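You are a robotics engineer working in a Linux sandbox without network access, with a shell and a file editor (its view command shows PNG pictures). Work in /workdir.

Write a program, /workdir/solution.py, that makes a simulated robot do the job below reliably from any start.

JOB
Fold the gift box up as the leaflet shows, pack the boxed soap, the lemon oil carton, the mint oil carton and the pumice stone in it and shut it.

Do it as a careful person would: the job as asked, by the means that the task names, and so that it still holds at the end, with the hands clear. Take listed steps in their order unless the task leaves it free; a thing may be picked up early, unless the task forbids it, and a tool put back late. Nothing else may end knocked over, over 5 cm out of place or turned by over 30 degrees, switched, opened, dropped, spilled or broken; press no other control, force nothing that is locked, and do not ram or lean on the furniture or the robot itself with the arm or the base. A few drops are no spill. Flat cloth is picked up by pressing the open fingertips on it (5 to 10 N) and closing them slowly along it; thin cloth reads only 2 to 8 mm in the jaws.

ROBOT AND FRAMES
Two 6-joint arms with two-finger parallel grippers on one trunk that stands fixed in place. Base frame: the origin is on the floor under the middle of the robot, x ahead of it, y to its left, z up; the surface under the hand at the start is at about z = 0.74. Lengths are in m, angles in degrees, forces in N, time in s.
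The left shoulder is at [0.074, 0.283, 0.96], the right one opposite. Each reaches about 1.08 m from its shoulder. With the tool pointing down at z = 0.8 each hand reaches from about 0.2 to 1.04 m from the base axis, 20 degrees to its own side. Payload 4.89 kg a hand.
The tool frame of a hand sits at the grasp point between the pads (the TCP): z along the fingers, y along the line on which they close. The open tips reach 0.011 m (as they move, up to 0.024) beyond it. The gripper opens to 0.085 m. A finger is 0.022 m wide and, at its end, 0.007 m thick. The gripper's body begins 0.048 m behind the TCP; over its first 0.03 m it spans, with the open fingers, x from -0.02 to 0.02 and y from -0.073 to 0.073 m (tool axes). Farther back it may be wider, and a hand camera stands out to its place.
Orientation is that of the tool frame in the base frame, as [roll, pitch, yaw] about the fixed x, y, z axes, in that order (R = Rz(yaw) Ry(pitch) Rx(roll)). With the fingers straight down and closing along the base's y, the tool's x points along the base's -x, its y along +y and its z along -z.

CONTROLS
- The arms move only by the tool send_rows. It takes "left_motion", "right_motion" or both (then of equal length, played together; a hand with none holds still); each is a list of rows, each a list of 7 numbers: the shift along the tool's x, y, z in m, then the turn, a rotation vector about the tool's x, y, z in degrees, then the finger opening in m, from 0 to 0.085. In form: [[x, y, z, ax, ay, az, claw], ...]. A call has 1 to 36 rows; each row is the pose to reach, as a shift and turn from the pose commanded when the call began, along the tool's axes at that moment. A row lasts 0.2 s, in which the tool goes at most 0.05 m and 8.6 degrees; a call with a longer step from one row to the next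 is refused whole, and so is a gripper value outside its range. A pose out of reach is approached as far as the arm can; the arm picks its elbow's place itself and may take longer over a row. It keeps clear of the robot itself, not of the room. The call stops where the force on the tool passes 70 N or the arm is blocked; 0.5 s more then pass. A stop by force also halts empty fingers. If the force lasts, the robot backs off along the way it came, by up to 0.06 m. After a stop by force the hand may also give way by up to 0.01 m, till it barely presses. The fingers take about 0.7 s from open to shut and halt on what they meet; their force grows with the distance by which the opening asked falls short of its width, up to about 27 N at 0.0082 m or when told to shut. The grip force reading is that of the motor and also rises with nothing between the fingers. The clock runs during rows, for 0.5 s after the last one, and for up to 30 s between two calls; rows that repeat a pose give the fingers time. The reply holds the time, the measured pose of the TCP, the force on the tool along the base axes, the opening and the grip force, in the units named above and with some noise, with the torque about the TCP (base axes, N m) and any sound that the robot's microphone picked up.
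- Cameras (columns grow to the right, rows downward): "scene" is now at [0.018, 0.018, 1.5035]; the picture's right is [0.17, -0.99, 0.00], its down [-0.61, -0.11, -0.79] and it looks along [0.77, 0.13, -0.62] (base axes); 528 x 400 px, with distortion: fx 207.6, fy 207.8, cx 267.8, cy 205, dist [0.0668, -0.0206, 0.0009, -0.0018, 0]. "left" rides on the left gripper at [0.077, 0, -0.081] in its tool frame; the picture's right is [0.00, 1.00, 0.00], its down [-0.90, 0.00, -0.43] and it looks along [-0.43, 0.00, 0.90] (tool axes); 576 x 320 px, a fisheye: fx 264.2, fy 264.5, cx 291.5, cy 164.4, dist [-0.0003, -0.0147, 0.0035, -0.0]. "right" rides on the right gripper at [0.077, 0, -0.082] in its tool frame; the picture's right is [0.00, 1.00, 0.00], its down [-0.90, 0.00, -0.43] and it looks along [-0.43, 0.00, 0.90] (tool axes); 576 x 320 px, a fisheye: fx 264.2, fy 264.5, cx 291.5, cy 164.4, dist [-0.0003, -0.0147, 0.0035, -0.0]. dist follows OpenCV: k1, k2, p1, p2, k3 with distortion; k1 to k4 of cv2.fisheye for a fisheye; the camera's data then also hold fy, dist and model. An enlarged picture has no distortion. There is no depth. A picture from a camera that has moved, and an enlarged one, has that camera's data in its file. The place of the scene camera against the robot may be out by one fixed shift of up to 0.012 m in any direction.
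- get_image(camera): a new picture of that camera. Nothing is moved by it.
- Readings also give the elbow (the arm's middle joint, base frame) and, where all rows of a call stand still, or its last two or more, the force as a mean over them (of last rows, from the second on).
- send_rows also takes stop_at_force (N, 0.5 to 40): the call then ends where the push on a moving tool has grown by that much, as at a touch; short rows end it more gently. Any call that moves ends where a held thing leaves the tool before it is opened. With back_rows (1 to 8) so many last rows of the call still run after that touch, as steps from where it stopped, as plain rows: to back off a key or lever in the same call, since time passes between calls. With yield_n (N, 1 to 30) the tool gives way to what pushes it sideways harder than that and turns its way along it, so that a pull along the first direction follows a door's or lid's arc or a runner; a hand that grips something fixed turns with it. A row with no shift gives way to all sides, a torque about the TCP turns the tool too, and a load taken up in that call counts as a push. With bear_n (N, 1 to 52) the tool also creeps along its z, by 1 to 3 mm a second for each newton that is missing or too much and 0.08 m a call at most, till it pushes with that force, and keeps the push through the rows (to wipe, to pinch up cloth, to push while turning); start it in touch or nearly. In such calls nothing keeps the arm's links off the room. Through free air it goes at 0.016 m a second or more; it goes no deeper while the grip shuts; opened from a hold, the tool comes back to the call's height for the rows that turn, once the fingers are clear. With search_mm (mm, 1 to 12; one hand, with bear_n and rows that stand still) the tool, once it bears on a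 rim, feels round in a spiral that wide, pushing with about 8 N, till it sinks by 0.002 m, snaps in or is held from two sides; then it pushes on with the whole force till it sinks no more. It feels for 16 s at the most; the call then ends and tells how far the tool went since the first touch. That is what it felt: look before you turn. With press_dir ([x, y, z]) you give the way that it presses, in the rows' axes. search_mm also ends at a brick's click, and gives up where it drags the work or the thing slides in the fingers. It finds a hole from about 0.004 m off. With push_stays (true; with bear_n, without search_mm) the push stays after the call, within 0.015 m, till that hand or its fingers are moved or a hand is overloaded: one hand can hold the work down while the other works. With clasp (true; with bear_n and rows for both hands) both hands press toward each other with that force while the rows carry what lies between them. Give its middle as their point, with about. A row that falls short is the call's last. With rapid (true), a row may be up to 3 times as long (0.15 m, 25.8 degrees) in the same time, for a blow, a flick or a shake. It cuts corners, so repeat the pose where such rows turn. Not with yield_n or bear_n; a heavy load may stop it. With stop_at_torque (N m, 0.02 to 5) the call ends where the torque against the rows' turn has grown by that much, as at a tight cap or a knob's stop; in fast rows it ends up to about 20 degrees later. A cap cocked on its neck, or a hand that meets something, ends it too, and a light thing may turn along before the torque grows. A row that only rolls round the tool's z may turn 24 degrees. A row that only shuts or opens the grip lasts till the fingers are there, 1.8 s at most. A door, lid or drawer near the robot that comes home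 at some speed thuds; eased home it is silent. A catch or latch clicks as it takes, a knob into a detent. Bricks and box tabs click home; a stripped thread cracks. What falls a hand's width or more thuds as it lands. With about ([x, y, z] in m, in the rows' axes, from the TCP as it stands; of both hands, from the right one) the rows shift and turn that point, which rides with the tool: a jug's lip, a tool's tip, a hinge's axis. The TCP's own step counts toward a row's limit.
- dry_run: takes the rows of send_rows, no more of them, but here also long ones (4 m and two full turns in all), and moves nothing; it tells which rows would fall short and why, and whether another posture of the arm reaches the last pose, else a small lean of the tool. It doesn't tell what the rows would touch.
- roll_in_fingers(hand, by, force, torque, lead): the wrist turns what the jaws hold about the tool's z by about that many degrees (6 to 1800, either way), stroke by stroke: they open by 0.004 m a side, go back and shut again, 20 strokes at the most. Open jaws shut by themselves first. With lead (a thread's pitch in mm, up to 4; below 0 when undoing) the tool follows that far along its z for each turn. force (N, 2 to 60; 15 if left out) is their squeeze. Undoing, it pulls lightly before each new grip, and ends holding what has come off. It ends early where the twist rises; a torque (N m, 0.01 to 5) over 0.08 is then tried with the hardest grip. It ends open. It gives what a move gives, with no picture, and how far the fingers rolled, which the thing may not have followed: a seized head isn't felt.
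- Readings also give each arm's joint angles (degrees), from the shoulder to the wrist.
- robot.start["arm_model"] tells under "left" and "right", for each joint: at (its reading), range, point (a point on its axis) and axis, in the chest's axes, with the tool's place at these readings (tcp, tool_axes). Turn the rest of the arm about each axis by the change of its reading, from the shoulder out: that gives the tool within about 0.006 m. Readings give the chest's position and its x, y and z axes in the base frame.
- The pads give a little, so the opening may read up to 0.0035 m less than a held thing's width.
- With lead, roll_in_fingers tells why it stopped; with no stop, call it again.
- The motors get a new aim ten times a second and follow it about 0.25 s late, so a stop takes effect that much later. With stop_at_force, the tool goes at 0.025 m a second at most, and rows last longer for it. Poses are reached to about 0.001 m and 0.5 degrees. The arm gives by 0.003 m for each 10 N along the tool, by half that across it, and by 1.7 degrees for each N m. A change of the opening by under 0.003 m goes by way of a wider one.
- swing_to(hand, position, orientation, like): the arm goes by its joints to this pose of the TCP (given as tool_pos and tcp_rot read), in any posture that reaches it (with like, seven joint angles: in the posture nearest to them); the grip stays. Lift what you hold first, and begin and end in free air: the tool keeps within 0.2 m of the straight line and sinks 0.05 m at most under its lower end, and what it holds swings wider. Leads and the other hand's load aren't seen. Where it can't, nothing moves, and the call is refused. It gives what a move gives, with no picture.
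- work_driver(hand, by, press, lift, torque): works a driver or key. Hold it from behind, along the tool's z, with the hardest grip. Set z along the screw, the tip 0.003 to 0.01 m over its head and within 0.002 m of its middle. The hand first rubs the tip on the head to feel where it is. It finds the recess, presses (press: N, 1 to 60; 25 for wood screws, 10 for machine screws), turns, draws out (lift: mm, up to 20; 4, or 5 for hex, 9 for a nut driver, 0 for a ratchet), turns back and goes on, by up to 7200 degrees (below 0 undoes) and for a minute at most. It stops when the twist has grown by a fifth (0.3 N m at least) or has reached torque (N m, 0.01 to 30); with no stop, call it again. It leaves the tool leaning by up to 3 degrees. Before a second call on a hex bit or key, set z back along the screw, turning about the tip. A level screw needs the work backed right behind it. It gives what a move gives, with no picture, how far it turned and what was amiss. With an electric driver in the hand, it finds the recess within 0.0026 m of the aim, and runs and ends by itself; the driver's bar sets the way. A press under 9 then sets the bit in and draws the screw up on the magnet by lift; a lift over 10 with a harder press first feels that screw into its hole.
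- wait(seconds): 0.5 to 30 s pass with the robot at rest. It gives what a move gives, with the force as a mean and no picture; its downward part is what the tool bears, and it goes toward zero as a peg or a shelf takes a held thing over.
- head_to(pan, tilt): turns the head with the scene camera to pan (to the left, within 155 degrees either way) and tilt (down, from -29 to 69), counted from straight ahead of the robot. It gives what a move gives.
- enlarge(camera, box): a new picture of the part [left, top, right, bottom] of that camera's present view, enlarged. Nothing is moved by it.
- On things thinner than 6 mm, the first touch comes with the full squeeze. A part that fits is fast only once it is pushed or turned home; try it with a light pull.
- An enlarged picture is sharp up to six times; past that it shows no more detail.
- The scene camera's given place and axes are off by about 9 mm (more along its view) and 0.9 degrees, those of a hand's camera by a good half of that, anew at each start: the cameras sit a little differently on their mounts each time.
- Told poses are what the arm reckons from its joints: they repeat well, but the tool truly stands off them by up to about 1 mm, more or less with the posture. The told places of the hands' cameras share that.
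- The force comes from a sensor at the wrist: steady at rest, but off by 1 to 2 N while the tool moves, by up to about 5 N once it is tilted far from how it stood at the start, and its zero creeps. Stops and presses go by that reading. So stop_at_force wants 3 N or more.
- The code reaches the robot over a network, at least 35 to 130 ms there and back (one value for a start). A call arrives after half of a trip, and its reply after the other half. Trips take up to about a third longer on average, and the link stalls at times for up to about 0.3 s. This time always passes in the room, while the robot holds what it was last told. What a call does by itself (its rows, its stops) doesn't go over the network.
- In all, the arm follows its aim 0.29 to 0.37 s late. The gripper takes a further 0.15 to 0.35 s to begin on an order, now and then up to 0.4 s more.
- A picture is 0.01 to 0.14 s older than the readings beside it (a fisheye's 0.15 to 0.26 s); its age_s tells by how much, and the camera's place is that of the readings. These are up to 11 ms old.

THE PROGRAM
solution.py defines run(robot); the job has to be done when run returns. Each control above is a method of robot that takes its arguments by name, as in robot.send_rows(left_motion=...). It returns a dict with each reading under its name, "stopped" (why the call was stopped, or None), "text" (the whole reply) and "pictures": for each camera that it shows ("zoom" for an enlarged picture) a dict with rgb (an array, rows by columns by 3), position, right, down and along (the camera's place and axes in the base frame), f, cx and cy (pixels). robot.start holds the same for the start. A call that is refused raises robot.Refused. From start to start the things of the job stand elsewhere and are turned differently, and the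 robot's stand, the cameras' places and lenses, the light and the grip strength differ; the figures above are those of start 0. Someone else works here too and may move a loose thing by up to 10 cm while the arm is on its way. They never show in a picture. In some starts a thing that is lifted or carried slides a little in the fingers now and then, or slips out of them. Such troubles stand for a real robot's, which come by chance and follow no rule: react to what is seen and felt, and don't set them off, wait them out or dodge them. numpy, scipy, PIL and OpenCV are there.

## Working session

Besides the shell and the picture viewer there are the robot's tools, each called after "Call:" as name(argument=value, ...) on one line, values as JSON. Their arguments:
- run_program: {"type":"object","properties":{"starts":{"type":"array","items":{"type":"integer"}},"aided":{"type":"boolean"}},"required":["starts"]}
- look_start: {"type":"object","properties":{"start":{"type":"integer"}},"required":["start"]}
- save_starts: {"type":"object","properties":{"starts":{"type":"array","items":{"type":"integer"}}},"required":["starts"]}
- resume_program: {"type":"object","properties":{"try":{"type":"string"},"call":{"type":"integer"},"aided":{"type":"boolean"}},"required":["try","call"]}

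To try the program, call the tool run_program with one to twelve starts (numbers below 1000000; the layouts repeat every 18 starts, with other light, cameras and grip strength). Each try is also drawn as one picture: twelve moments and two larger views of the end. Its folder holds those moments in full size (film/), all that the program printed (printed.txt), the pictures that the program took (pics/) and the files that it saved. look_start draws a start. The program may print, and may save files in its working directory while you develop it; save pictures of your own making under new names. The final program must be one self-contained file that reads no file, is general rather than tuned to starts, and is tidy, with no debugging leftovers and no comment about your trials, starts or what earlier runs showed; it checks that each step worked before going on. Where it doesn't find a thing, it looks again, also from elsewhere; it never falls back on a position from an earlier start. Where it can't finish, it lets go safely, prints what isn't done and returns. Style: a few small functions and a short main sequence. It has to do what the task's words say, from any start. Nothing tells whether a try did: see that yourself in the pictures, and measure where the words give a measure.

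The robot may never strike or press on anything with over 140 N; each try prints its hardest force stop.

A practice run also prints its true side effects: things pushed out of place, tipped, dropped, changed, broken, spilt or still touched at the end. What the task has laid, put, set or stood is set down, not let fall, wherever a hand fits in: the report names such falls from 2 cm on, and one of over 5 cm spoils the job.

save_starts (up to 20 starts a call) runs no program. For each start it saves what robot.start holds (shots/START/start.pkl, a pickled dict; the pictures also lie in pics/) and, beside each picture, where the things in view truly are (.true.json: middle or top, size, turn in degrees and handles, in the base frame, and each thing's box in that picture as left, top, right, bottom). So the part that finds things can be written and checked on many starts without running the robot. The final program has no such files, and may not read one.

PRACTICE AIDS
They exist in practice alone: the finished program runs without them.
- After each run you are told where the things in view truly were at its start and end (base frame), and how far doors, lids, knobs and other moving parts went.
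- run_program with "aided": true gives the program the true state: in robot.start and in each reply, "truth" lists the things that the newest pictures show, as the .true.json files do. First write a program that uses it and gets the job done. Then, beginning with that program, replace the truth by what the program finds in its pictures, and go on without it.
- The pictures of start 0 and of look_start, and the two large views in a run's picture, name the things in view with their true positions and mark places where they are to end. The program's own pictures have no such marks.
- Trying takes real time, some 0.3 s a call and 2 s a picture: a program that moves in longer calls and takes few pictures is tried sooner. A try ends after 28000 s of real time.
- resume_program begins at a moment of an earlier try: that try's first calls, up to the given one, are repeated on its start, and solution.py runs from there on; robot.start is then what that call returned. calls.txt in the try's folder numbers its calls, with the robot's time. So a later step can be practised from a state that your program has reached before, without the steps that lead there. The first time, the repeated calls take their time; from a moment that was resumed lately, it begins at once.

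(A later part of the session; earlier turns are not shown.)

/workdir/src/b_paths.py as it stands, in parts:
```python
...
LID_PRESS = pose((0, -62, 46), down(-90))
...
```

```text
truly, parts that move: gift box left back ear turns from 90 (shut) to 0 (open) degrees: 0 at the start, -23.2 to 143 on the way, 84.3 at the end; gift box left side turns from 90 (shut) to 0 (open) degrees: 0 at the start, 0 to 144.5 on the way, 89.2 at the end; gift box left lid wing turns from 90 (shut) to 0 (open) degrees: 0 at the start, 0 to 155.2 on the way, 87.6 at the end; gift box back wall turns from 90 (shut) to 0 (open) degrees: -0 at the start, -0.6 to 39.4 on the way, 37.6 at the end; gift box left front ear turns from 90 (shut) to 0 (open) degrees: -0 at the start, -23.2 to 147.5 on the way, 89.5 at the end; gift box lid turns from 90 (shut) to 0 (open) degrees: -0 at the start, -0.5 to 5.3 on the way, -0.2 at the end; gift box front wall turns from 90 (shut) to 0 (open) degrees: -0 at the start, -0 to 90.6 on the way, 89.3 at the end; gift box lid flap turns from 90 (shut) to 0 (open) degrees: 0 at the start, 0 to 96.1 on the way, 47.6 at the end
pack the pumice stone: the pumice stone is not where it was seen
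pack the pumice stone: the pumice stone is not where it was seen
pack the pumice stone: the pumice stone is not where it was seen
last: pack the pumice stone real 1732

start 22: the program ran to its end; ended at 577 s after 207 calls; force stops 0; side effects: none; picture: runs/050_start22/film.png
truly, at the start (base frame, m): gift box middle [0.765, 0.321, 0.741], turned 30.0 degrees; boxed soap middle [0.977, -0.168, 0.762], turned -123.0 degrees; gift box inside top [0.764, 0.322, 0.743], turned 30.0 degrees; lemon oil carton middle [0.885, -0.099, 0.764], turned -43.0 degrees; mint oil carton middle [0.828, -0.174, 0.764], turned -32.0 degrees; pumice stone middle [0.911, -0.256, 0.76], turned -47.0 degrees; gift box left back ear middle [0.621, 0.345, 0.741], turned to 0.0 degrees (shut 90.0, open 0.0); gift box left side middle [0.666, 0.265, 0.741], turned to 0.0 degrees (shut 90.0, open 0.0); gift box left lid wing middle [0.584, 0.43, 0.741], turned to 0.0 degrees (shut 90.0, open 0.0); gift box back wall middle [0.718, 0.402, 0.741], turned to -0.0 degrees (shut 90.0, open 0.0); gift box left front ear middle [0.714, 0.182, 0.741], turned to -0.0 degrees (shut 90.0, open 0.0); gift box lid middle [0.675, 0.478, 0.741], turned to -0.0 degrees (shut 90.0, open 0.0); gift box front wall middle [0.811, 0.24, 0.741], turned to -0.0 degrees (shut 90.0, open 0.0); gift box lid flap middle [0.633, 0.551, 0.741], turned to 0.0 degrees (shut 90.0, open 0.0); gift box wall top middle [0.823, 0.218, 0.741], turned to -0.0 degrees (shut 90.0, open 0.0); gift box inner wall middle [0.835, 0.197, 0.741], turned to 0.0 degrees (shut 90.0, open 0.0)
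truly, at the end (base frame, m): gift box middle [0.666, 0.229, 0.741], turned -1.0 degrees; boxed soap middle [0.977, -0.168, 0.762], turned -123.0 degrees; gift box inside top [0.666, 0.231, 0.743], turned -1.0 degrees; lemon oil carton middle [0.885, -0.099, 0.764], turned -43.0 degrees; mint oil carton middle [0.828, -0.174, 0.764], turned -32.0 degrees; pumice stone middle [0.911, -0.256, 0.76], turned -47.0 degrees; gift box left lid wing middle [0.566, 0.414, 0.742], turned to 0.0 degrees (shut 90.0, open 0.0); goods board middle [0.899, -0.172, 0.744], turned -127.0 degrees; gift box left back ear middle [0.597, 0.301, 0.766], turned to 83.0 degrees (shut 90.0, open 0.0); gift box inner wall middle [0.665, 0.146, 0.795], turned to 67.6 degrees (shut 90.0, open 0.0); gift box wall top middle [0.665, 0.13, 0.779], turned to 23.4 degrees (shut 90.0, open 0.0); gift box right front ear middle [0.733, 0.158, 0.766], turned to 86.0 degrees (shut 90.0, open 0.0); gift box lid flap middle [0.67, 0.494, 0.741], turned to -0.0 degrees (shut 90.0, open 0.0); gift box lid middle [0.669, 0.41, 0.742], turned to -0.0 degrees (shut 90.0, open 0.0); gift box front wall middle [0.665, 0.144, 0.759], turned to 51.9 degrees (shut 90.0, open 0.0); gift box left side middle [0.572, 0.23, 0.763], turned to 82.5 degrees (shut 90.0, open 0.0)
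truly, parts that move: gift box left back ear turns from 90 (shut) to 0 (open) degrees: 0 at the start, -18.3 to 143.9 on the way, 83 at the end; gift box left side turns from 90 (shut) to 0 (open) degrees: 0 at the start, 0 to 142.8 on the way, 82.5 at the end; gift box left lid wing turns from 90 (shut) to 0 (open) degrees: 0 at the start, 0 to 0 on the way, 0 at the end; gift box back wall turns from 90 (shut) to 0 (open) degrees: -0 at the start, -0.2 to 4.4 on the way, 0 at the end; gift box left front ear turns from 90 (shut) to 0 (open) degrees: -0 at the start, -18.4 to 149.5 on the way, 86.4 at the end; gift box lid turns from 90 (shut) to 0 (open) degrees: -0 at the start, -0.1 to 0.2 on the way, -0 at the end; gift box front wall turns from 90 (shut) to 0 (open) degrees: -0 at the start, -0 to 90.7 on the way, 51.9 at the end; gift box lid flap turns from 90 (shut) to 0 (open) degrees: 0 at the start, 0 to 0 on the way, -0 at the end
roll the inner wall in: the inner wall stuck
last: roll the inner wall in real 1100

start 23: the program ran to its end; ended at 792 s after 314 calls; force stops 0; side effects: none; picture: runs/050_start23/film.png
truly, at the start (base frame, m): gift box middle [0.738, 0.227, 0.741], turned -24.0 degrees; boxed soap middle [0.799, -0.144, 0.762], turned 70.0 degrees; gift box inside top [0.739, 0.229, 0.743], turned -24.0 degrees; lemon oil carton middle [0.903, -0.191, 0.764], turned 150.0 degrees; mint oil carton middle [0.943, -0.105, 0.764], turned 161.0 degrees; pumice stone middle [0.844, -0.044, 0.76], turned 146.0 degrees; gift box left side middle [0.635, 0.273, 0.741], turned to 0.0 degrees (shut 90.0, open 0.0); gift box left front ear middle [0.597, 0.186, 0.741], turned to -0.0 degrees (shut 90.0, open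 0.0); gift box left back ear middle [0.672, 0.357, 0.741], turned to 0.0 degrees (shut 90.0, open 0.0); gift box left lid wing middle [0.718, 0.437, 0.741], turned to 0.0 degrees (shut 90.0, open 0.0); gift box front wall middle [0.701, 0.142, 0.741], turned to -0.0 degrees (shut 90.0, open 0.0); gift box back wall middle [0.776, 0.313, 0.741], turned to -0.0 degrees (shut 90.0, open 0.0); gift box wall top middle [0.691, 0.119, 0.741], turned to -0.0 degrees (shut 90.0, open 0.0); gift box inner wall middle [0.681, 0.097, 0.741], turned to 0.0 degrees (shut 90.0, open 0.0); gift box lid middle [0.812, 0.393, 0.741], turned to 0.0 degrees (shut 90.0, open 0.0); goods board middle [0.874, -0.123, 0.744], turned 66.0 degrees
truly, at the end (base frame, m): gift box middle [0.653, 0.214, 0.741], turned 0.0 degrees; boxed soap middle [0.616, 0.195, 0.756], turned 180.0 degrees; gift box inside top [0.653, 0.215, 0.743], turned 0.0 degrees; lemon oil carton middle [0.903, -0.191, 0.764], turned 150.0 degrees; mint oil carton middle [0.943, -0.105, 0.764], turned 161.0 degrees; pumice stone middle [0.844, -0.044, 0.76], turned 146.0 degrees; gift box left lid wing middle [0.566, 0.367, 0.82], turned to 87.9 degrees (shut 90.0, open 0.0); gift box lid flap middle [0.653, 0.43, 0.86], turned to 49.9 degrees (shut 90.0, open 0.0); gift box lid middle [0.653, 0.375, 0.805], turned to -0.9 degrees (shut 90.0, open 0.0); goods board middle [0.874, -0.123, 0.744], turned 66.0 degrees; gift box left back ear middle [0.586, 0.284, 0.763], turned to 84.9 degrees (shut 90.0, open 0.0); gift box wall top middle [0.654, 0.145, 0.784], turned to 92.6 degrees (shut 90.0, open 0.0); gift box front wall middle [0.654, 0.142, 0.763], turned to 89.3 degrees (shut 90.0, open 0.0); gift box inner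 wall middle [0.653, 0.149, 0.763], turned to 86.5 degrees (shut 90.0, open 0.0); gift box right lid wing middle [0.741, 0.368, 0.82], turned to 88.7 degrees (shut 90.0, open 0.0); gift box back wall middle [0.653, 0.303, 0.754], turned to 35.9 degrees (shut 90.0, open 0.0)
truly, parts that move: gift box left side turns from 90 (shut) to 0 (open) degrees: 0 at the start, 0 to 145.9 on the way, 89.4 at the end; gift box left front ear turns from 90 (shut) to 0 (open) degrees: -0 at the start, -27.1 to 146.9 on the way, 89.5 at the end; gift box left back ear turns from 90 (shut) to 0 (open) degrees: 0 at the start, -27.1 to 147.2 on the way, 84.9 at the end; gift box left lid wing turns from 90 (shut) to 0 (open) degrees: 0 at the start, 0 to 155.1 on the way, 87.9 at the end; gift box front wall turns from 90 (shut) to 0 (open) degrees: -0 at the start, -0 to 90.6 on the way, 89.3 at the end; gift box back wall turns from 90 (shut) to 0 (open) degrees: -0 at the start, -0.3 to 40 on the way, 35.9 at the end; gift box wall top turns from 90 (shut) to 0 (open) degrees: -0 at the start, -0 to 98 on the way, 92.6 at the end; gift box inner wall turns from 90 (shut) to 0 (open) degrees: 0 at the start, 0 to 109.8 on the way, 86.5 at the end
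pack the lemon oil carton: the lemon oil carton is not where it was seen
pack the lemon oil carton: the lemon oil carton is not where it was seen
pack the lemon oil carton: the lemon oil carton is not where it was seen
last: pack the lemon oil carton real 1483

start 24: the program ran to its end; ended at 705 s after 260 calls; force stops 0; side effects: none; picture: runs/050_start24/film.png
truly, at the start (base frame, m): gift box middle [0.815, 0.318, 0.741], turned 44.0 degrees; boxed soap middle [0.855, -0.241, 0.762], turned 112.0 degrees; gift box inside top [0.814, 0.319, 0.743], turned 44.0 degrees; lemon oil carton middle [0.964, -0.205, 0.764], turned -168.0 degrees; mint oil carton middle [0.934, -0.115, 0.764], turned -157.0 degrees; pumice stone middle [0.82, -0.137, 0.76], turned -172.0 degrees; gift box left back ear middle [0.669, 0.306, 0.741], turned to 0.0 degrees (shut 90.0, open 0.0); gift box left side middle [0.734, 0.239, 0.741], turned to 0.0 degrees (shut 90.0, open 0.0); gift box left lid wing middle [0.612, 0.378, 0.741], turned to 0.0 degrees (shut 90.0, open 0.0); goods board middle [0.896, -0.175, 0.744], turned 108.0 degrees; gift box left front ear middle [0.801, 0.171, 0.741], turned to -0.0 degrees (shut 90.0, open 0.0); gift box back wall middle [0.75, 0.385, 0.741], turned to -0.0 degrees (shut 90.0, open 0.0); gift box lid middle [0.688, 0.448, 0.741], turned to -0.0 degrees (shut 90.0, open 0.0)
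truly, at the end (base frame, m): gift box middle [0.669, 0.229, 0.741], turned 1.0 degrees; boxed soap middle [0.855, -0.241, 0.762], turned 112.0 degrees; gift box inside top [0.669, 0.231, 0.743], turned 1.0 degrees; lemon oil carton middle [0.964, -0.205, 0.764], turned -168.0 degrees; mint oil carton middle [0.934, -0.115, 0.764], turned -157.0 degrees; pumice stone middle [0.82, -0.137, 0.76], turned -172.0 degrees; gift box left lid wing middle [0.561, 0.411, 0.742], turned to -0.0 degrees (shut 90.0, open 0.0); goods board middle [0.896, -0.175, 0.744], turned 108.0 degrees; gift box wall top middle [0.671, 0.132, 0.779], turned to 52.6 degrees (shut 90.0, open 0.0); gift box left back ear middle [0.598, 0.299, 0.765], turned to 83.8 degrees (shut 90.0, open 0.0); gift box lid flap middle [0.663, 0.494, 0.741], turned to -0.0 degrees (shut 90.0, open 0.0); gift box inner wall middle [0.67, 0.154, 0.786], turned to 64.2 degrees (shut 90.0, open 0.0); gift box lid middle [0.665, 0.411, 0.742], turned to -0.0 degrees (shut 90.0, open 0.0); gift box front wall middle [0.671, 0.144, 0.759], turned to 51.7 degrees (shut 90.0, open 0.0); gift box right front ear middle [0.737, 0.161, 0.765], turned to 86.9 degrees (shut 90.0, open 0.0); gift box left side middle [0.575, 0.227, 0.763], turned to 85.3 degrees (shut 90.0, open 0.0)
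truly, parts that move: gift box left back ear turns from 90 (shut) to 0 (open) degrees: 0 at the start, -19.5 to 144.7 on the way, 83.8 at the end; gift box left side turns from 90 (shut) to 0 (open) degrees: 0 at the start, 0 to 143.3 on the way, 85.3 at the end; gift box left lid wing turns from 90 (shut) to 0 (open) degrees: 0 at the start, 0 to 0 on the way, -0 at the end; gift box left front ear turns from 90 (shut) to 0 (open) degrees: -0 at the start, -19.5 to 148.3 on the way, 86 at the end; gift box back wall turns from 90 (shut) to 0 (open) degrees: -0 at the start, -0 to 3.3 on the way, 0.2 at the end; gift box lid turns from 90 (shut) to 0 (open) degrees: -0 at the start, -0.1 to -0 on the way, -0 at the end; gift box lid flap turns from 90 (shut) to 0 (open) degrees: -0 at the start, -0 to -0 on the way, -0 at the end; gift box front wall turns from 90 (shut) to 0 (open) degrees: -0 at the start, -0 to 90.6 on the way, 51.7 at the end
survey: the views of the blank disagree
last: roll the inner wall in real 1329

start 25: the program ran to its end; ended at 583 s after 220 calls; force stops 0; side effects: none; picture: runs/050_start25/film.png
truly, at the start (base frame, m): gift box middle [0.78, 0.178, 0.741], turned -94.0 degrees; boxed soap middle [0.907, -0.15, 0.762], turned -122.0 degrees; gift box inside top [0.782, 0.178, 0.743], turned -94.0 degrees; lemon oil carton middle [0.814, -0.082, 0.764], turned -42.0 degrees; mint oil carton middle [0.758, -0.158, 0.764], turned -31.0 degrees; pumice stone middle [0.842, -0.238, 0.76], turned -46.0 degrees; gift box left front ear middle [0.693, 0.297, 0.741], turned to -0.0 degrees (shut 90.0, open 0.0); gift box wall top middle [0.663, 0.186, 0.741], turned to -0.0 degrees (shut 90.0, open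 0.0); gift box inner wall middle [0.638, 0.187, 0.741], turned to 0.0 degrees (shut 90.0, open 0.0); gift box front wall middle [0.687, 0.184, 0.741], turned to -0.0 degrees (shut 90.0, open 0.0); gift box left side middle [0.788, 0.291, 0.741], turned to 0.0 degrees (shut 90.0, open 0.0); gift box right front ear middle [0.678, 0.071, 0.741], turned to -0.0 degrees (shut 90.0, open 0.0); gift box right side middle [0.773, 0.065, 0.741], turned to 0.0 degrees (shut 90.0, open 0.0); gift box left back ear middle [0.88, 0.285, 0.741], turned to 0.0 degrees (shut 90.0, open 0.0); gift box back wall middle [0.874, 0.172, 0.741], turned to -0.0 degrees (shut 90.0, open 0.0); goods board middle [0.829, -0.154, 0.744], turned -126.0 degrees
truly, at the end (base frame, m): gift box middle [0.669, 0.12, 0.742], turned -1.0 degrees; boxed soap middle [0.907, -0.15, 0.762], turned -122.0 degrees; gift box inside top [0.669, 0.122, 0.743], turned -1.0 degrees; lemon oil carton middle [0.814, -0.082, 0.764], turned -42.0 degrees; mint oil carton middle [0.758, -0.158, 0.764], turned -31.0 degrees; pumice stone middle [0.842, -0.238, 0.76], turned -46.0 degrees; gift box left lid wing middle [0.583, 0.305, 0.758], turned to 86.8 degrees (shut 90.0, open 0.0); gift box lid middle [0.671, 0.302, 0.742], turned to 0.0 degrees (shut 90.0, open 0.0); gift box left back ear middle [0.602, 0.193, 0.763], turned to 82.5 degrees (shut 90.0, open 0.0); gift box lid flap middle [0.672, 0.385, 0.742], turned to 0.2 degrees (shut 90.0, open 0.0); gift box back wall middle [0.67, 0.214, 0.742], turned to -0.0 degrees (shut 90.0, open 0.0); gift box right back ear middle [0.738, 0.191, 0.763], turned to 81.9 degrees (shut 90.0, open 0.0); gift box right lid wing middle [0.774, 0.303, 0.742], turned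 to 0.2 degrees (shut 90.0, open 0.0); gift box left side middle [0.577, 0.121, 0.763], turned to 88.8 degrees (shut 90.0, open 0.0); gift box right side middle [0.761, 0.12, 0.763], turned to 88.8 degrees (shut 90.0, open 0.0); gift box wall top middle [0.669, 0.052, 0.785], turned to 83.8 degrees (shut 90.0, open 0.0)
truly, parts that move: gift box left front ear turns from 90 (shut) to 0 (open) degrees: -0 at the start, -27.5 to 149 on the way, 89.5 at the end; gift box wall top turns from 90 (shut) to 0 (open) degrees: -0 at the start, -0 to 98.2 on the way, 83.8 at the end; gift box inner wall turns from 90 (shut) to 0 (open) degrees: 0 at the start, 0 to 109 on the way, 95.2 at the end; gift box front wall turns from 90 (shut) to 0 (open) degrees: -0 at the start, -0 to 90.7 on the way, 89.3 at the end; gift box left side turns from 90 (shut) to 0 (open) degrees: 0 at the start, 0 to 146.2 on the way, 88.8 at the end; gift box right front ear turns from 90 (shut) to 0 (open) degrees: -0 at the start, -22.3 to 145.7 on the way, 89.5 at the end; gift box right side turns from 90 (shut) to 0 (open) degrees: 0 at the start, 0 to 144.2 on the way, 88.8 at the end; gift box left back ear turns from 90 (shut) to 0 (open) degrees: 0 at the start, -27.5 to 143.2 on the way, 82.5 at the end
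fold the right wing: the box is no longer where it stood
Stopped: the box is not to be made out.  Not done: fold the right wing, fold the flap, raise the back wall, pa
last: fold the right wing real 1085

start 26: the program ran to its end; ended at 612 s after 219 calls; force stops 0; side effects: none; picture: runs/050_start26/film.png
truly, at the start (base frame, m): gift box middle [0.793, 0.217, 0.741], turned -83.0 degrees; boxed soap middle [0.792, -0.229, 0.762], turned 113.0 degrees; gift box inside top [0.795, 0.217, 0.743], turned -83.0 degrees; lemon oil carton middle [0.901, -0.192, 0.764], turned -167.0 degrees; mint oil carton middle [0.87, -0.102, 0.764], turned -156.0 degrees; pumice stone middle [0.756, -0.125, 0.76], turned -171.0 degrees; gift box inner wall middle [0.652, 0.2, 0.741], turned to 0.0 degrees (shut 90.0, open 0.0); gift box wall top middle [0.676, 0.203, 0.741], turned to -0.0 degrees (shut 90.0, open 0.0); gift box front wall middle [0.701, 0.206, 0.741], turned to -0.0 degrees (shut 90.0, open 0.0); gift box left front ear middle [0.685, 0.318, 0.741], turned to -0.0 degrees (shut 90.0, open 0.0); gift box right front ear middle [0.712, 0.093, 0.741], turned to -0.0 degrees (shut 90.0, open 0.0); gift box left side middle [0.78, 0.329, 0.741], turned to 0.0 degrees (shut 90.0, open 0.0); goods board middle [0.832, -0.163, 0.744], turned 109.0 degrees; gift box right side middle [0.807, 0.105, 0.741], turned to 0.0 degrees (shut 90.0, open 0.0); gift box back wall middle [0.886, 0.228, 0.741], turned to -0.0 degrees (shut 90.0, open 0.0); gift box left back ear middle [0.872, 0.34, 0.741], turned to 0.0 degrees (shut 90.0, open 0.0)
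truly, at the end (base frame, m): gift box middle [0.694, 0.166, 0.742], turned -4.0 degrees; boxed soap middle [0.792, -0.229, 0.762], turned 113.0 degrees; gift box inside top [0.694, 0.167, 0.743], turned -4.0 degrees; lemon oil carton middle [0.901, -0.192, 0.764], turned -167.0 degrees; mint oil carton middle [0.87, -0.102, 0.764], turned -156.0 degrees; pumice stone middle [0.756, -0.125, 0.76], turned -171.0 degrees; goods board middle [0.832, -0.163, 0.744], turned 109.0 degrees; gift box left lid wing middle [0.605, 0.357, 0.744], turned to 10.4 degrees (shut 90.0, open 0.0); gift box wall top middle [0.689, 0.097, 0.785], turned to 84.0 degrees (shut 90.0, open 0.0); gift box left back ear middle [0.632, 0.241, 0.763], turned to 84.7 degrees (shut 90.0, open 0.0); gift box lid flap middle [0.713, 0.43, 0.742], turned to 0.5 degrees (shut 90.0, open 0.0); gift box front wall middle [0.689, 0.094, 0.763], turned to 89.3 degrees (shut 90.0, open 0.0); gift box inner wall middle [0.69, 0.101, 0.764], turned to 95.0 degrees (shut 90.0, open 0.0); gift box lid middle [0.707, 0.346, 0.742], turned to -0.0 degrees (shut 90.0, open 0.0); gift box left front ear middle [0.625, 0.102, 0.764], turned to 89.5 degrees (shut 90.0, open 0.0); gift box left side middle [0.603, 0.172, 0.763], turned to 88.7 degrees (shut 90.0, open 0.0)
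truly, parts that move: gift box inner wall turns from 90 (shut) to 0 (open) degrees: 0 at the start, 0 to 108.6 on the way, 95 at the end; gift box wall top turns from 90 (shut) to 0 (open) degrees: -0 at the start, -0 to 97.8 on the way, 84 at the end; gift box front wall turns from 90 (shut) to 0 (open) degrees: -0 at the start, -0 to 90.6 on the way, 89.3 at the end; gift box left front ear turns from 90 (shut) to 0 (open) degrees: -0 at the start, -24.9 to 148.1 on the way, 89.5 at the end; gift box right front ear turns from 90 (shut) to 0 (open) degrees: -0 at the start, -18.4 to 144.7 on the way, 89.5 at the end; gift box left side turns from 90 (shut) to 0 (open) degrees: 0 at the start, 0 to 145.2 on the way, 88.7 at the end; gift box right side turns from 90 (shut) to 0 (open) degrees: 0 at the start, 0 to 142.8 on the way, 88.7 at the end; gift box back wall turns from 90 (shut) to 0 (open) degrees: -0 at the start, -0.1 to 3.3 on the way, -0.1 at the end
last: fold the left wing real 1143

start 27: the program ran to its end; ended at 824 s after 335 calls; force stops 0; side effects: none; picture: runs/050_start27/film.png
truly, at the start (base frame, m): gift box middle [0.787, -0.351, 0.741], turned -157.0 degrees; boxed soap middle [0.537, -0.641, 0.762], turned 151.0 degrees; gift box inside top [0.788, -0.353, 0.743], turned -157.0 degrees; lemon oil carton middle [0.599, -0.544, 0.764], turned -129.0 degrees; mint oil carton middle [0.519, -0.493, 0.764], turned -118.0 degrees; pumice stone middle [0.444, -0.582, 0.76], turned -133.0 degrees; goods board middle [0.527, -0.564, 0.744], turned 147.0 degrees; gift box right front ear middle [0.646, -0.308, 0.741], turned to -0.0 degrees (shut 90.0, open 0.0); gift box inner wall middle [0.731, -0.22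, 0.741], turned to 0.0 degrees (shut 90.0, open 0.0); gift box wall top middle [0.74, -0.243, 0.741], turned to -0.0 degrees (shut 90.0, open 0.0); gift box front wall middle [0.75, -0.265, 0.741], turned to -0.0 degrees (shut 90.0, open 0.0); gift box right back ear middle [0.72, -0.481, 0.741], turned to 0.0 degrees (shut 90.0, open 0.0); gift box right side middle [0.683, -0.396, 0.741], turned to 0.0 degrees (shut 90.0, open 0.0)
truly, at the end (base frame, m): gift box middle [0.768, -0.217, 0.741], turned 78.0 degrees; boxed soap middle [0.537, -0.641, 0.762], turned 151.0 degrees; gift box inside top [0.767, -0.217, 0.743], turned 78.0 degrees; lemon oil carton middle [0.599, -0.544, 0.764], turned -129.0 degrees; mint oil carton middle [0.519, -0.493, 0.764], turned -118.0 degrees; pumice stone middle [0.444, -0.582, 0.76], turned -133.0 degrees; gift box left lid wing middle [0.6, -0.27, 0.82], turned to 86.1 degrees (shut 90.0, open 0.0); gift box right lid wing middle [0.637, -0.098, 0.82], turned to 86.6 degrees (shut 90.0, open 0.0); gift box lid flap middle [0.558, -0.171, 0.862], turned to 46.9 degrees (shut 90.0, open 0.0); goods board middle [0.527, -0.564, 0.744], turned 147.0 degrees; gift box right back ear middle [0.714, -0.134, 0.766], turned to 84.8 degrees (shut 90.0, open 0.0); gift box right side middle [0.788, -0.125, 0.763], turned to 83.1 degrees (shut 90.0, open 0.0); gift box lid middle [0.611, -0.183, 0.805], turned to 4.2 degrees (shut 90.0, open 0.0); gift box left back ear middle [0.684, -0.27, 0.766], turned to 83.8 degrees (shut 90.0, open 0.0); gift box right front ear middle [0.852, -0.166, 0.766], turned to 84.9 degrees (shut 90.0, open 0.0); gift box left side middle [0.748, -0.309, 0.763], turned to 83.1 degrees (shut 90.0, open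 0.0)
truly, parts that move: gift box right front ear turns from 90 (shut) to 0 (open) degrees: -0 at the start, -19.9 to 146 on the way, 84.9 at the end; gift box inner wall turns from 90 (shut) to 0 (open) degrees: 0 at the start, 0 to 117.2 on the way, 63.3 at the end; gift box wall top turns from 90 (shut) to 0 (open) degrees: -0 at the start, -0 to 62.9 on the way, 33.2 at the end; gift box front wall turns from 90 (shut) to 0 (open) degrees: -0 at the start, -0 to 90.6 on the way, 40.6 at the end; gift box right back ear turns from 90 (shut) to 0 (open) degrees: 0 at the start, -19.8 to 145.8 on the way, 84.8 at the end; gift box right side turns from 90 (shut) to 0 (open) degrees: 0 at the start, 0 to 143.4 on the way, 83.1 at the end; gift box left side turns from 90 (shut) to 0 (open) degrees: 0 at the start, 0 to 145.5 on the way, 83.1 at the end; gift box back wall turns from 90 (shut) to 0 (open) degrees: -0 at the start, -0.5 to 33 on the way, 33 at the end
Stopped: the box is not to be made out.  Not done: raise the back wall, pack the boxed soap, pack the lemon oi
last: raise the back wall real 1579

start 29: the program ran to its end; ended at 785 s after 321 calls; force stops 0; side effects: none; picture: runs/050_start29/film.png
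truly, at the start (base frame, m): gift box middle [0.743, 0.225, 0.741], turned -105.0 degrees; boxed soap middle [0.766, -0.197, 0.762], turned 109.0 degrees; gift box inside top [0.744, 0.225, 0.743], turned -105.0 degrees; lemon oil carton middle [0.877, -0.167, 0.764], turned -171.0 degrees; mint oil carton middle [0.852, -0.075, 0.764], turned -160.0 degrees; pumice stone middle [0.737, -0.091, 0.76], turned -175.0 degrees; gift box wall top middle [0.629, 0.257, 0.741], turned to -0.0 degrees (shut 90.0, open 0.0); gift box inner wall middle [0.605, 0.263, 0.741], turned to -0.0 degrees (shut 90.0, open 0.0); gift box front wall middle [0.653, 0.25, 0.741], turned to -0.0 degrees (shut 90.0, open 0.0); gift box left front ear middle [0.681, 0.359, 0.741], turned to -0.0 degrees (shut 90.0, open 0.0); gift box right front ear middle [0.621, 0.142, 0.741], turned to -0.0 degrees (shut 90.0, open 0.0); gift box left side middle [0.773, 0.334, 0.741], turned to 0.0 degrees (shut 90.0, open 0.0); gift box right side middle [0.712, 0.116, 0.741], turned to 0.0 degrees (shut 90.0, open 0.0); gift box back wall middle [0.832, 0.2, 0.741], turned to -0.0 degrees (shut 90.0, open 0.0); gift box left back ear middle [0.862, 0.309, 0.741], turned to 0.0 degrees (shut 90.0, open 0.0); gift box right back ear middle [0.802, 0.092, 0.741], turned to 0.0 degrees (shut 90.0, open 0.0)
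truly, at the end (base frame, m): gift box middle [0.68, 0.108, 0.741], turned 0.0 degrees; boxed soap middle [0.643, 0.088, 0.756], turned 179.0 degrees; gift box inside top [0.68, 0.11, 0.743], turned 0.0 degrees; lemon oil carton middle [0.638, 0.144, 0.758], turned 180.0 degrees; mint oil carton middle [0.72, 0.143, 0.758], turned 180.0 degrees; pumice stone middle [0.725, 0.091, 0.754], turned 179.0 degrees; gift box lid flap middle [0.68, 0.328, 0.857], turned to 50.0 degrees (shut 90.0, open 0.0); gift box left lid wing middle [0.593, 0.264, 0.818], turned to 87.3 degrees (shut 90.0, open 0.0); gift box lid middle [0.68, 0.271, 0.803], turned to -1.0 degrees (shut 90.0, open 0.0); gift box left back ear middle [0.613, 0.179, 0.763], turned to 84.2 degrees (shut 90.0, open 0.0); gift box wall top middle [0.68, 0.04, 0.784], turned to 92.3 degrees (shut 90.0, open 0.0); gift box right lid wing middle [0.768, 0.264, 0.818], turned to 88.3 degrees (shut 90.0, open 0.0); goods board middle [0.811, -0.133, 0.744], turned 105.0 degrees; gift box left front ear middle [0.615, 0.04, 0.763], turned to 89.5 degrees (shut 90.0, open 0.0); gift box front wall middle [0.68, 0.037, 0.763], turned to 89.3 degrees (shut 90.0, open 0.0); gift box inner wall middle [0.68, 0.044, 0.763], turned to 86.7 degrees (shut 90.0, open 0.0)
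truly, parts that move: gift box wall top turns from 90 (shut) to 0 (open) degrees: -0 at the start, -0 to 97.4 on the way, 92.3 at the end; gift box inner wall turns from 90 (shut) to 0 (open) degrees: -0 at the start, -0 to 109.3 on the way, 86.7 at the end; gift box front wall turns from 90 (shut) to 0 (open) degrees: -0 at the start, -0 to 90.6 on the way, 89.3 at the end; gift box left front ear turns from 90 (shut) to 0 (open) degrees: -0 at the start, -22 to 146.9 on the way, 89.5 at the end; gift box right front ear turns from 90 (shut) to 0 (open) degrees: -0 at the start, -26 to 145.9 on the way, 89.5 at the end; gift box left side turns from 90 (shut) to 0 (open) degrees: 0 at the start, 0 to 144.1 on the way, 89.5 at the end; gift box right side turns from 90 (shut) to 0 (open) degrees: 0 at the start, 0 to 145.6 on the way, 89.5 at the end; gift box back wall turns from 90 (shut) to 0 (open) degrees: -0 at the start, -0.1 to 51.7 on the way, 34.7 at the end
shut the box: there is no place within reach for it
shut the box: there is no place within reach for it
shut the box: there is no place within reach for it
shut the box: there is no place within reach for it
Stopped: could not shut the box.  Not done: shut the box
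last: pack the pumice stone real 1433

start 30: the program ran to its end; ended at 660 s after 241 calls; force stops 0; side effects: none; picture: runs/050_start30/film.png
truly, at the start (base frame, m): gift box middle [0.81, 0.151, 0.741], turned 16.0 degrees; boxed soap middle [0.781, -0.254, 0.762], turned 107.0 degrees; gift box inside top [0.809, 0.153, 0.743], turned 16.0 degrees; lemon oil carton middle [0.893, -0.228, 0.764], turned -173.0 degrees; mint oil carton middle [0.871, -0.135, 0.764], turned -162.0 degrees; pumice stone middle [0.756, -0.147, 0.76], turned -177.0 degrees; gift box left back ear middle [0.676, 0.209, 0.741], turned to 0.0 degrees (shut 90.0, open 0.0); gift box left lid wing middle [0.66, 0.3, 0.741], turned to 0.0 degrees (shut 90.0, open 0.0); gift box left side middle [0.701, 0.12, 0.741], turned to 0.0 degrees (shut 90.0, open 0.0); goods board middle [0.828, -0.192, 0.744], turned 103.0 degrees; gift box lid middle [0.76, 0.325, 0.741], turned to 0.0 degrees (shut 90.0, open 0.0); gift box back wall middle [0.784, 0.241, 0.741], turned to -0.0 degrees (shut 90.0, open 0.0); gift box lid flap middle [0.737, 0.406, 0.741], turned to 0.0 degrees (shut 90.0, open 0.0); gift box left front ear middle [0.727, 0.028, 0.741], turned to -0.0 degrees (shut 90.0, open 0.0); gift box right lid wing middle [0.859, 0.356, 0.741], turned to 0.0 degrees (shut 90.0, open 0.0); gift box front wall middle [0.835, 0.061, 0.741], turned to -0.0 degrees (shut 90.0, open 0.0)
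truly, at the end (base frame, m): gift box middle [0.654, 0.229, 0.781], turned 0.0 degrees; boxed soap middle [0.781, -0.254, 0.762], turned 107.0 degrees; gift box inside top [0.654, 0.231, 0.781], turned 0.0 degrees; lemon oil carton middle [0.893, -0.228, 0.764], turned -173.0 degrees; mint oil carton middle [0.871, -0.135, 0.764], turned -162.0 degrees; pumice stone middle [0.756, -0.147, 0.76], turned -177.0 degrees; gift box left lid wing middle [0.566, 0.401, 0.758], turned to 87.0 degrees (shut 90.0, open 0.0); goods board middle [0.828, -0.192, 0.744], turned 103.0 degrees; gift box front wall middle [0.654, 0.181, 0.839], turned to 89.3 degrees (shut 90.0, open 0.0); gift box wall top middle [0.654, 0.195, 0.855], turned to 94.7 degrees (shut 90.0, open 0.0); gift box inner wall middle [0.654, 0.187, 0.835], turned to 84.3 degrees (shut 90.0, open 0.0); gift box left side middle [0.562, 0.24, 0.799], turned to 89.7 degrees (shut 90.0, open 0.0); gift box lid flap middle [0.653, 0.475, 0.755], turned to 49.5 degrees (shut 90.0, open 0.0); gift box left back ear middle [0.586, 0.299, 0.76], turned to 84.7 degrees (shut 90.0, open 0.0); gift box lid middle [0.653, 0.398, 0.742], turned to -1.3 degrees (shut 90.0, open 0.0); gift box back wall middle [0.653, 0.31, 0.742], turned to 34.6 degrees (shut 90.0, open 0.0)
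truly, parts that move: gift box left back ear turns from 90 (shut) to 0 (open) degrees: 0 at the start, -21.8 to 147.1 on the way, 84.7 at the end; gift box left lid wing turns from 90 (shut) to 0 (open) degrees: 0 at the start, -0.8 to 154.9 on the way, 87 at the end; gift box left side turns from 90 (shut) to 0 (open) degrees: 0 at the start, 0 to 144 on the way, 89.7 at the end; gift box lid turns from 90 (shut) to 0 (open) degrees: 0 at the start, -1.3 to 3.5 on the way, -1.3 at the end; gift box back wall turns from 90 (shut) to 0 (open) degrees: -0 at the start, -0.1 to 40.5 on the way, 34.6 at the end; gift box lid flap turns from 90 (shut) to 0 (open) degrees: 0 at the start, 0 to 100.4 on the way, 49.5 at the end; gift box left front ear turns from 90 (shut) to 0 (open) degrees: -0 at the start, -21.8 to 149.7 on the way, 89.5 at the end; gift box right lid wing turns from 90 (shut) to 0 (open) degrees: 0 at the start, 0 to 155.4 on the way, 88.4 at the end
Stopped: the box is not to be made out.  Not done: raise the back wall, pack the boxed soap, pack the lemon oi
last: raise the back wall real 1319

start 31: the program ran to its end; ended at 868 s after 352 calls; force stops 0; side effects: none; picture: runs/050_start31/film.png
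truly, at the start (base frame, m): gift box middle [0.739, 0.205, 0.741], turned -79.0 degrees; boxed soap middle [0.951, -0.003, 0.762], turned -88.0 degrees; gift box inside top [0.74, 0.205, 0.743], turned -79.0 degrees; lemon oil carton middle [0.837, 0.001, 0.764], turned -8.0 degrees; mint oil carton middle [0.833, -0.094, 0.764], turned 3.0 degrees; pumice stone middle [0.948, -0.113, 0.76], turned -12.0 degrees; gift box left side middle [0.717, 0.316, 0.741], turned to 0.0 degrees (shut 90.0, open 0.0); gift box left front ear middle [0.624, 0.298, 0.741], turned to -0.0 degrees (shut 90.0, open 0.0); gift box left back ear middle [0.808, 0.333, 0.741], turned to 0.0 degrees (shut 90.0, open 0.0); gift box front wall middle [0.647, 0.187, 0.741], turned to -0.0 degrees (shut 90.0, open 0.0); gift box wall top middle [0.623, 0.183, 0.741], turned to -0.0 degrees (shut 90.0, open 0.0); gift box back wall middle [0.83, 0.222, 0.741], turned to -0.0 degrees (shut 90.0, open 0.0); gift box inner wall middle [0.599, 0.178, 0.741], turned to -0.0 degrees (shut 90.0, open 0.0); gift box left lid wing middle [0.9, 0.341, 0.741], turned to 0.0 degrees (shut 90.0, open 0.0); gift box lid middle [0.917, 0.239, 0.741], turned to -0.0 degrees (shut 90.0, open 0.0); gift box right side middle [0.76, 0.094, 0.741], turned to 0.0 degrees (shut 90.0, open 0.0)
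truly, at the end (base frame, m): gift box middle [0.674, 0.108, 0.741], turned 5.0 degrees; boxed soap middle [0.64, 0.086, 0.756], turned 5.0 degrees; gift box inside top [0.674, 0.109, 0.743], turned 5.0 degrees; lemon oil carton middle [0.635, 0.141, 0.758], turned 5.0 degrees; mint oil carton middle [0.714, 0.15, 0.758], turned 4.0 degrees; pumice stone middle [0.725, 0.096, 0.754], turned 3.0 degrees; gift box lid flap middle [0.657, 0.325, 0.859], turned to 49.1 degrees (shut 90.0, open 0.0); gift box left lid wing middle [0.575, 0.255, 0.819], turned to 88.6 degrees (shut 90.0, open 0.0); gift box lid middle [0.661, 0.269, 0.804], turned to -0.8 degrees (shut 90.0, open 0.0); gift box right lid wing middle [0.749, 0.269, 0.819], turned to 88.8 degrees (shut 90.0, open 0.0); gift box left back ear middle [0.602, 0.172, 0.763], turned to 84.3 degrees (shut 90.0, open 0.0); gift box wall top middle [0.68, 0.039, 0.784], turned to 92.0 degrees (shut 90.0, open 0.0); gift box left front ear middle [0.616, 0.034, 0.763], turned to 89.5 degrees (shut 90.0, open 0.0); gift box front wall middle [0.68, 0.036, 0.763], turned to 89.3 degrees (shut 90.0, open 0.0); gift box back wall middle [0.667, 0.197, 0.754], turned to 35.4 degrees (shut 90.0, open 0.0); gift box inner wall middle [0.68, 0.043, 0.763], turned to 87.0 degrees (shut 90.0, open 0.0)
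truly, parts that move: gift box left side turns from 90 (shut) to 0 (open) degrees: 0 at the start, 0 to 145.5 on the way, 89.4 at the end; gift box left front ear turns from 90 (shut) to 0 (open) degrees: -0 at the start, -25.9 to 146.3 on the way, 89.5 at the end; gift box left back ear turns from 90 (shut) to 0 (open) degrees: 0 at the start, -25.8 to 145.9 on the way, 84.3 at the end; gift box front wall turns from 90 (shut) to 0 (open) degrees: -0 at the start, -0 to 90.6 on the way, 89.3 at the end; gift box wall top turns from 90 (shut) to 0 (open) degrees: -0 at the start, -0.1 to 97.6 on the way, 92 at the end; gift box back wall turns from 90 (shut) to 0 (open) degrees: -0 at the start, -1.7 to 39.3 on the way, 35.4 at the end; gift box inner wall turns from 90 (shut) to 0 (open) degrees: -0 at the start, -0.2 to 108.8 on the way, 87 at the end; gift box left lid wing turns from 90 (shut) to 0 (open) degrees: 0 at the start, 0 to 155.3 on the way, 88.6 at the end
raise the back wall: the lid's wing was missed
shut the box: there is no place within reach for it
shut the box: there is no place within reach for it
shut the box: there is no place within reach for it
shut the box: there is no place within reach for it
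Stopped: could not shut the box.  Not done: shut the box
last: pack the pumice stone real 1542
```

```bash
cd /workdir
for s in 18 27; do echo "--- $s"; cat runs/050_start$s/log.txt | cut -c1-170 | sed -n '/== .*roll the inner/,/  look/p' | sed 's/stopped in row/stop/; s/ls=.*//' | sed -n 6,19p; done; for s in 22 24 20; do echo "--- $s"; cat runs/050_start$s/log.txt | cut -c1-170 | sed -n '/== .*roll the inner/,/  look/p' | sed 's/stopped in row/stop/; s/ls=.*//' | sed -n 8,12p; done; grep -h TEXT runs/050*/log.txt | cut -c1-400 | head -3
```

```text
--- 18
     #142 430s n12 r 0.6 -197.2 81.6 w41.2 F 0.6 -1.1 -0.4   fro=41 rim=1 inn=1 
     #143 432s n3 r 1.0 -188.2 24.5 w41.2 F 0.8 -0.6 -0.3   fro=41 rim=1 inn=1 
     #144 436s n17 r 0.6 -93.5 67.9 w40.9 F 0.7 -2.7 -0.3   fro=90 rim=5 inn=4 
     #145 445s n36 r 1.5 -60.7 16.3 w28.5 F -2.6 -6.5 8.5   fro=91 rim=60 inn=87 
     #146 447s n2 r 1.6 -62.3 13.2 w25.1 F -1.8 -4.9 4.7   fro=91 rim=57 inn=96 
     #147 449s n4 r 2.3 -68.0 13.0 w9.3 F -0.4 -12.6 5.0   fro=91 rim=60 inn=120 
     #148 451s n5 r 2.2 -68.0 12.7 w9.3 F 2.3 -3.8 3.1   fro=91 rim=60 inn=120 
     #149 453s n5 r 0.5 -67.2 12.2 w31.3 F 1.3 0.7 1.0   fro=88 rim=51 inn=106 
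     #150 456s n8 r 0.2 -68.0 53.1 w0.0 F 0.2 0.0 1.8   fro=51 rim=36 inn=77 
     #151 460s n15 r 0.2 -66.7 44.2 w0.0 F -3.7 -1.4 16.1   fro=50 rim=38 inn=87 
     #152 461s n3 r 0.2 -69.0 91.1 w0.0 F 0.0 -0.3 -0.2   fro=50 rim=33 inn=66 
     #153 464s n11 r 148.4 -278.7 257.7 w85.3 F 0.4 -0.2 0.0   fro=50 inn=66 
     #154 469s n17 l -211.3 233.8 249.7 w85.3 F 0.1 -0.5 -0.2   fro=50 rim=33 inn=66 
  look #157 at 651.9 228.6 -0.9 err -2.1 2.6 0.1 fit 0.85 fro=66/50 rim=44/33 inn=46/66 
--- 27
     #219 550s n17 r 0.5 -196.7 81.3 w40.5 F -0.3 -0.9 2.3   fro=40 rim=1 inn=1 
     #220 551s n3 r 0.5 -188.4 24.3 w40.5 F -0.2 -0.4 1.1   fro=40 rim=1 inn=1 
     #221 555s n17 r 0.5 -93.2 68.3 w40.5 F 0.2 -2.0 0.1   fro=90 rim=5 inn=4 
     #222 563s n36 r 1.6 -60.4 16.0 w28.0 F 0.2 -5.5 8.1   fro=91 rim=61 inn=88 
     #223 565s n2 r 1.4 -62.0 13.7 w24.8 F 0.8 -4.0 6.4   fro=90 rim=61 inn=93 
     #224 567s n4 r 1.0 -66.6 13.2 w9.2 F -0.0 -12.1 5.1   fro=90 rim=63 inn=117 
     #225 569s n5 r 0.9 -66.7 12.9 w9.2 F 0.8 1.6 1.3   fro=90 rim=62 inn=117 
     #226 571s n5 r 0.7 -67.3 12.7 w31.2 F 1.0 1.7 1.7   fro=88 rim=56 inn=105 
     #227 575s n8 r 0.2 -67.6 52.9 w0.0 F 1.2 -0.2 1.8   fro=51 rim=38 inn=76 
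     #228 579s n15 r 0.2 -66.5 44.8 w0.0 F -1.6 -1.2 16.0   fro=50 rim=40 inn=84 
     #229 580s n3 r 0.2 -68.7 92.5 w0.0 F -0.5 -0.9 0.2   fro=50 rim=34 inn=65 
     #230 585s n20 r -56.9 -310.7 257.7 w85.3 F 0.0 0.0 1.3   fro=50 inn=65 
     #231 588s n13 l -236.6 205.9 247.6 w85.3 F -0.3 0.6 0.0   fro=49 rim=34 inn=64 
  look #234 at 715.0 -242.8 -46.4 err 1.0 2.2 -0.4 fit 0.86 fro=82/49 rim=86/34 inn=93/64 
--- 22
     #144 437s n17 r -0.3 -94.0 67.9 w40.8 F -0.9 -2.5 -1.4   fro=90 rim=5 inn=4 
     #145 445s n36 r 1.0 -60.6 16.3 w29.3 F 0.2 -6.1 6.0   fro=91 rim=64 inn=83 
     #146 447s n2 r 1.0 -62.8 13.1 w25.3 F -0.1 -4.7 5.4   fro=90 rim=65 inn=90 
     #147 449s n4 r 1.7 -68.4 12.9 w9.2 F -0.1 -14.2 4.8   fro=90 rim=69 inn=111 
     #148 450s n5 r 1.6 -68.6 12.6 w9.2 F 4.1 -4.5 1.2   fro=90 rim=69 inn=111 
--- 24
     #202 555s n17 r -0.1 -94.1 67.5 w40.9 F -0.5 -1.3 -1.0   fro=89 rim=4 inn=4 
     #203 562s n36 r 0.7 -57.2 19.2 w32.8 F 0.9 -4.6 0.3 stop 33 (right hand): the held thing left the tool; the commanded pose is now the measured one  fro=90 
     #204 565s n6 r 0.8 -61.4 16.2 w24.8 F -0.7 -7.0 8.0   fro=91 rim=97 inn=53 
     #205 567s n4 r 0.3 -63.5 14.7 w21.2 F 0.1 -8.1 5.0   fro=89 rim=94 inn=64 
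     #206 569s n4 r 0.3 -63.9 14.5 w20.3 F 0.8 -5.7 -0.6   fro=89 rim=91 inn=68 
--- 20
     #174 517s n17 r -0.1 -94.3 67.5 w40.7 F -1.0 -2.1 -1.6   fro=88 rim=5 inn=4 
     #175 526s n36 r 0.9 -59.2 14.8 w28.0 F 1.7 -1.0 1.5 stop 36 (right hand): the held thing left the tool; the commanded pose is now the measured one  fro=89 
     #176 528s n3 r 0.5 -60.7 11.6 w24.8 F 1.7 1.4 3.5   fro=89 rim=98 inn=56 
     #177 530s n4 r 0.1 -62.3 11.7 w21.6 F 1.1 -0.3 1.2   fro=88 rim=94 inn=65 
     #178 531s n4 r 0.2 -63.0 11.4 w20.9 F 2.5 3.8 -4.8   fro=88 rim=90 inn=71 
```

```bash
cd /workdir; sh(){ cat runs/050_start$1/log.txt | sed -n '/== .*roll the inner/,/  look/p' | sed 's/stopped in row/stop/; s/ (.*one / /; s/ls=.*//; s/^ *//' | cut -c1-130 | sed -n $2p; }; echo 24; sh 24 13,22; echo 22; sh 22 13,16; for s in 20 21 23 25 26 29 30 31; do echo -n "$s: "; cat runs/050_start$s/log.txt | sed -n '/== .*roll the inner/,/  look/p' | grep -o "w[0-9.]* F [-0-9. ]*\|rim=[0-9]* inn=[0-9]*\|click" | paste -sd' ' | sed 's/ F [-0-9.]* [-0-9.]* / z/g; s/rim=//g; s/ inn=/\//g' | cut -c95-420; done
```

```text
24
#207 570s n4 r 0.3 -64.6 16.4 w19.3 F 1.7 -2.4 -4.2   fro=88 rim=89 inn=73 
#208 572s n4 r 0.3 -65.6 20.1 w15.7 F 1.8 -1.4 -5.0   fro=89 rim=78 inn=90 
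#209 574s n4 r -0.0 -66.1 23.0 w13.7 F 1.9 -1.1 -5.8   fro=89 rim=72 inn=100 
#210 576s n7 r 0.8 -65.7 15.3 w13.1 F -1.4 -14.2 5.4   fro=91 rim=70 inn=103 
#211 578s n4 r 0.9 -67.4 15.3 w9.2 F -0.4 -12.1 -0.0   fro=90 rim=70 inn=110 
#212 580s n5 r 0.8 -67.5 15.3 w9.2 F 3.1 -3.7 2.0   fro=90 rim=70 inn=110 
#213 583s n5 r 0.8 -67.4 15.3 w30.1 F 0.8 0.3 -0.1   fro=90 rim=70 inn=108 
#214 586s n8 r -0.5 -66.4 55.0 w0.0 F 0.7 0.4 1.0   fro=52 rim=52 inn=63 
#215 590s n15 r 0.2 -64.8 44.6 w0.0 F -1.9 0.8 15.9   fro=52 rim=54 inn=70 
#216 591s n3 r -0.7 -69.3 91.7 w0.0 F 0.4 0.5 -0.1   fro=52 rim=53 inn=63 
22
#149 454s n5 r 1.5 -68.3 13.2 w30.7 F 0.3 0.9 1.4   fro=88 rim=60 inn=99 
#150 457s n8 r 0.5 -68.0 52.9 w0.0 F -0.7 -0.5 1.1   fro=51 rim=42 inn=72 
#151 461s n15 r 0.3 -66.8 45.2 w0.0 F -1.5 -0.3 16.7   fro=51 rim=44 inn=80 
#152 462s n3 r -0.2 -68.5 91.8 w0.0 F 0.2 -1.1 -0.5   fro=50 rim=38 inn=62 
20:  5/4 w28.0 z1.5  97/50 w24.8 z3.5    98/56 w21.6 z1.2    94/65 w20.9 z-4.8    90/71 w17.2 z-6.8    80/87 w15.3 z-7.8    75/95 w9.9 z-9.0    70/110 w9.2 z-2.2    73/108 w30.4 z-0.5    76/102 w0.0 z-0.2    77/102 w0.0 z16.9   click click 86/93 w0.0 z-0.4    86/93 w85.3 z-0.3    86/93 w85.3 z0.4    86/93
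21: w28.3 z0.3  98/48 w24.8 z5.8    98/54 w19.9 z3.1    90/70 w19.2 z-1.0    87/75 w9.2 z-4.7    70/110 w9.2 z4.1    71/109 w30.0 z1.9    75/104 w0.0 z0.5    76/103 w0.0 z17.0   click click 86/93 w0.0 z0.8    86/93 w85.2 z0.8    86/93 w85.2 z0.1   
23: /4 w28.4 z7.9    98/47 w23.8 z6.5    98/56 w20.9 z6.2    91/68 w19.4 z0.1    87/74 w9.4 z-2.0    70/110 w9.4 z6.8    71/110 w31.3 z0.5    75/104 w0.0 z0.5    76/103 w0.0 z17.0   click click 85/94 w0.0 z0.2    85/94 w85.3 z0.1    85/94 w85.3 z-1.3    85/94
25: /4 w29.6 z9.6    98/46 w24.4 z8.6    98/54 w22.3 z5.9    97/60 w22.0 z-0.1    97/61 w20.9 z-4.4    94/65 w19.7 z-5.4    90/71 w18.3 z-7.2    86/78 w18.3 z8.5    81/82 w18.3 z2.8    81/83 w17.7 z-2.8    81/84 w14.5 z-4.3    74/96 w10.4 z-5.2    70/108 w10.4 z7.5    69/109 w30.4 z0.8    76/103 w0.0 z1.7    76/102 w0.0 z17.1   
26: w28.9 z6.3    98/49 w25.5 z2.0  97/56 w25.9 z2.7    97/56 w22.6 z1.9    94/65 w20.0 z-2.9    87/75 w17.8 z-5.7    80/86 w12.9 z-5.6    71/104 w10.4 z-8.2    70/109 w9.2 z0.2    72/108 w30.3 z-0.1    75/104 w0.0 z0.1    76/103 w0.0 z17.4   click click 84/95 w0.0 z0.2    84/95 w85.1 z1.1    84/95 w85.1 z1.0    84/95
29: /4 w28.1 z3.2    97/52 w24.8 z1.7  97/57 w24.8 z1.4    97/58 w20.7 z1.1    89/72 w9.2 z-0.3    71/109 w9.2 z3.6    71/109 w30.4 z0.8    76/102 w0.0 z0.3    77/102 w0.0 z17.4   click click 84/95 w0.0 z-0.2    84/94 w84.9 z-0.2    84/94 w85.1 z-0.2    84/94
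30: /4 w28.8 z6.1    98/47 w24.4 z5.6    98/55 w20.4 z3.0    90/71 w19.2 z-1.8    86/77 w9.2 z-4.7    72/109 w9.2 z3.5    72/108 w31.2 z-0.7    76/103 w0.0 z-0.1    77/102 w0.0 z17.2   click click 84/94 w0.0 z-0.3    85/94 w85.2 z-3.2    85/94 w85.2 z0.0    85/94
31:  5/4 w27.2 z-1.9  98/48 w24.8 z2.7    98/55 w20.0 z1.9    90/72 w16.8 z-2.7    79/88 w9.2 z-6.1    71/109 w9.2 z-0.1    72/109 w31.2 z-0.1    76/103 w0.0 z0.2    77/102 w0.0 z16.8   click click 85/94 w0.0 z-0.6    85/94 w85.3 z-0.1    85/94 w85.3 z-0.7    85/94
```

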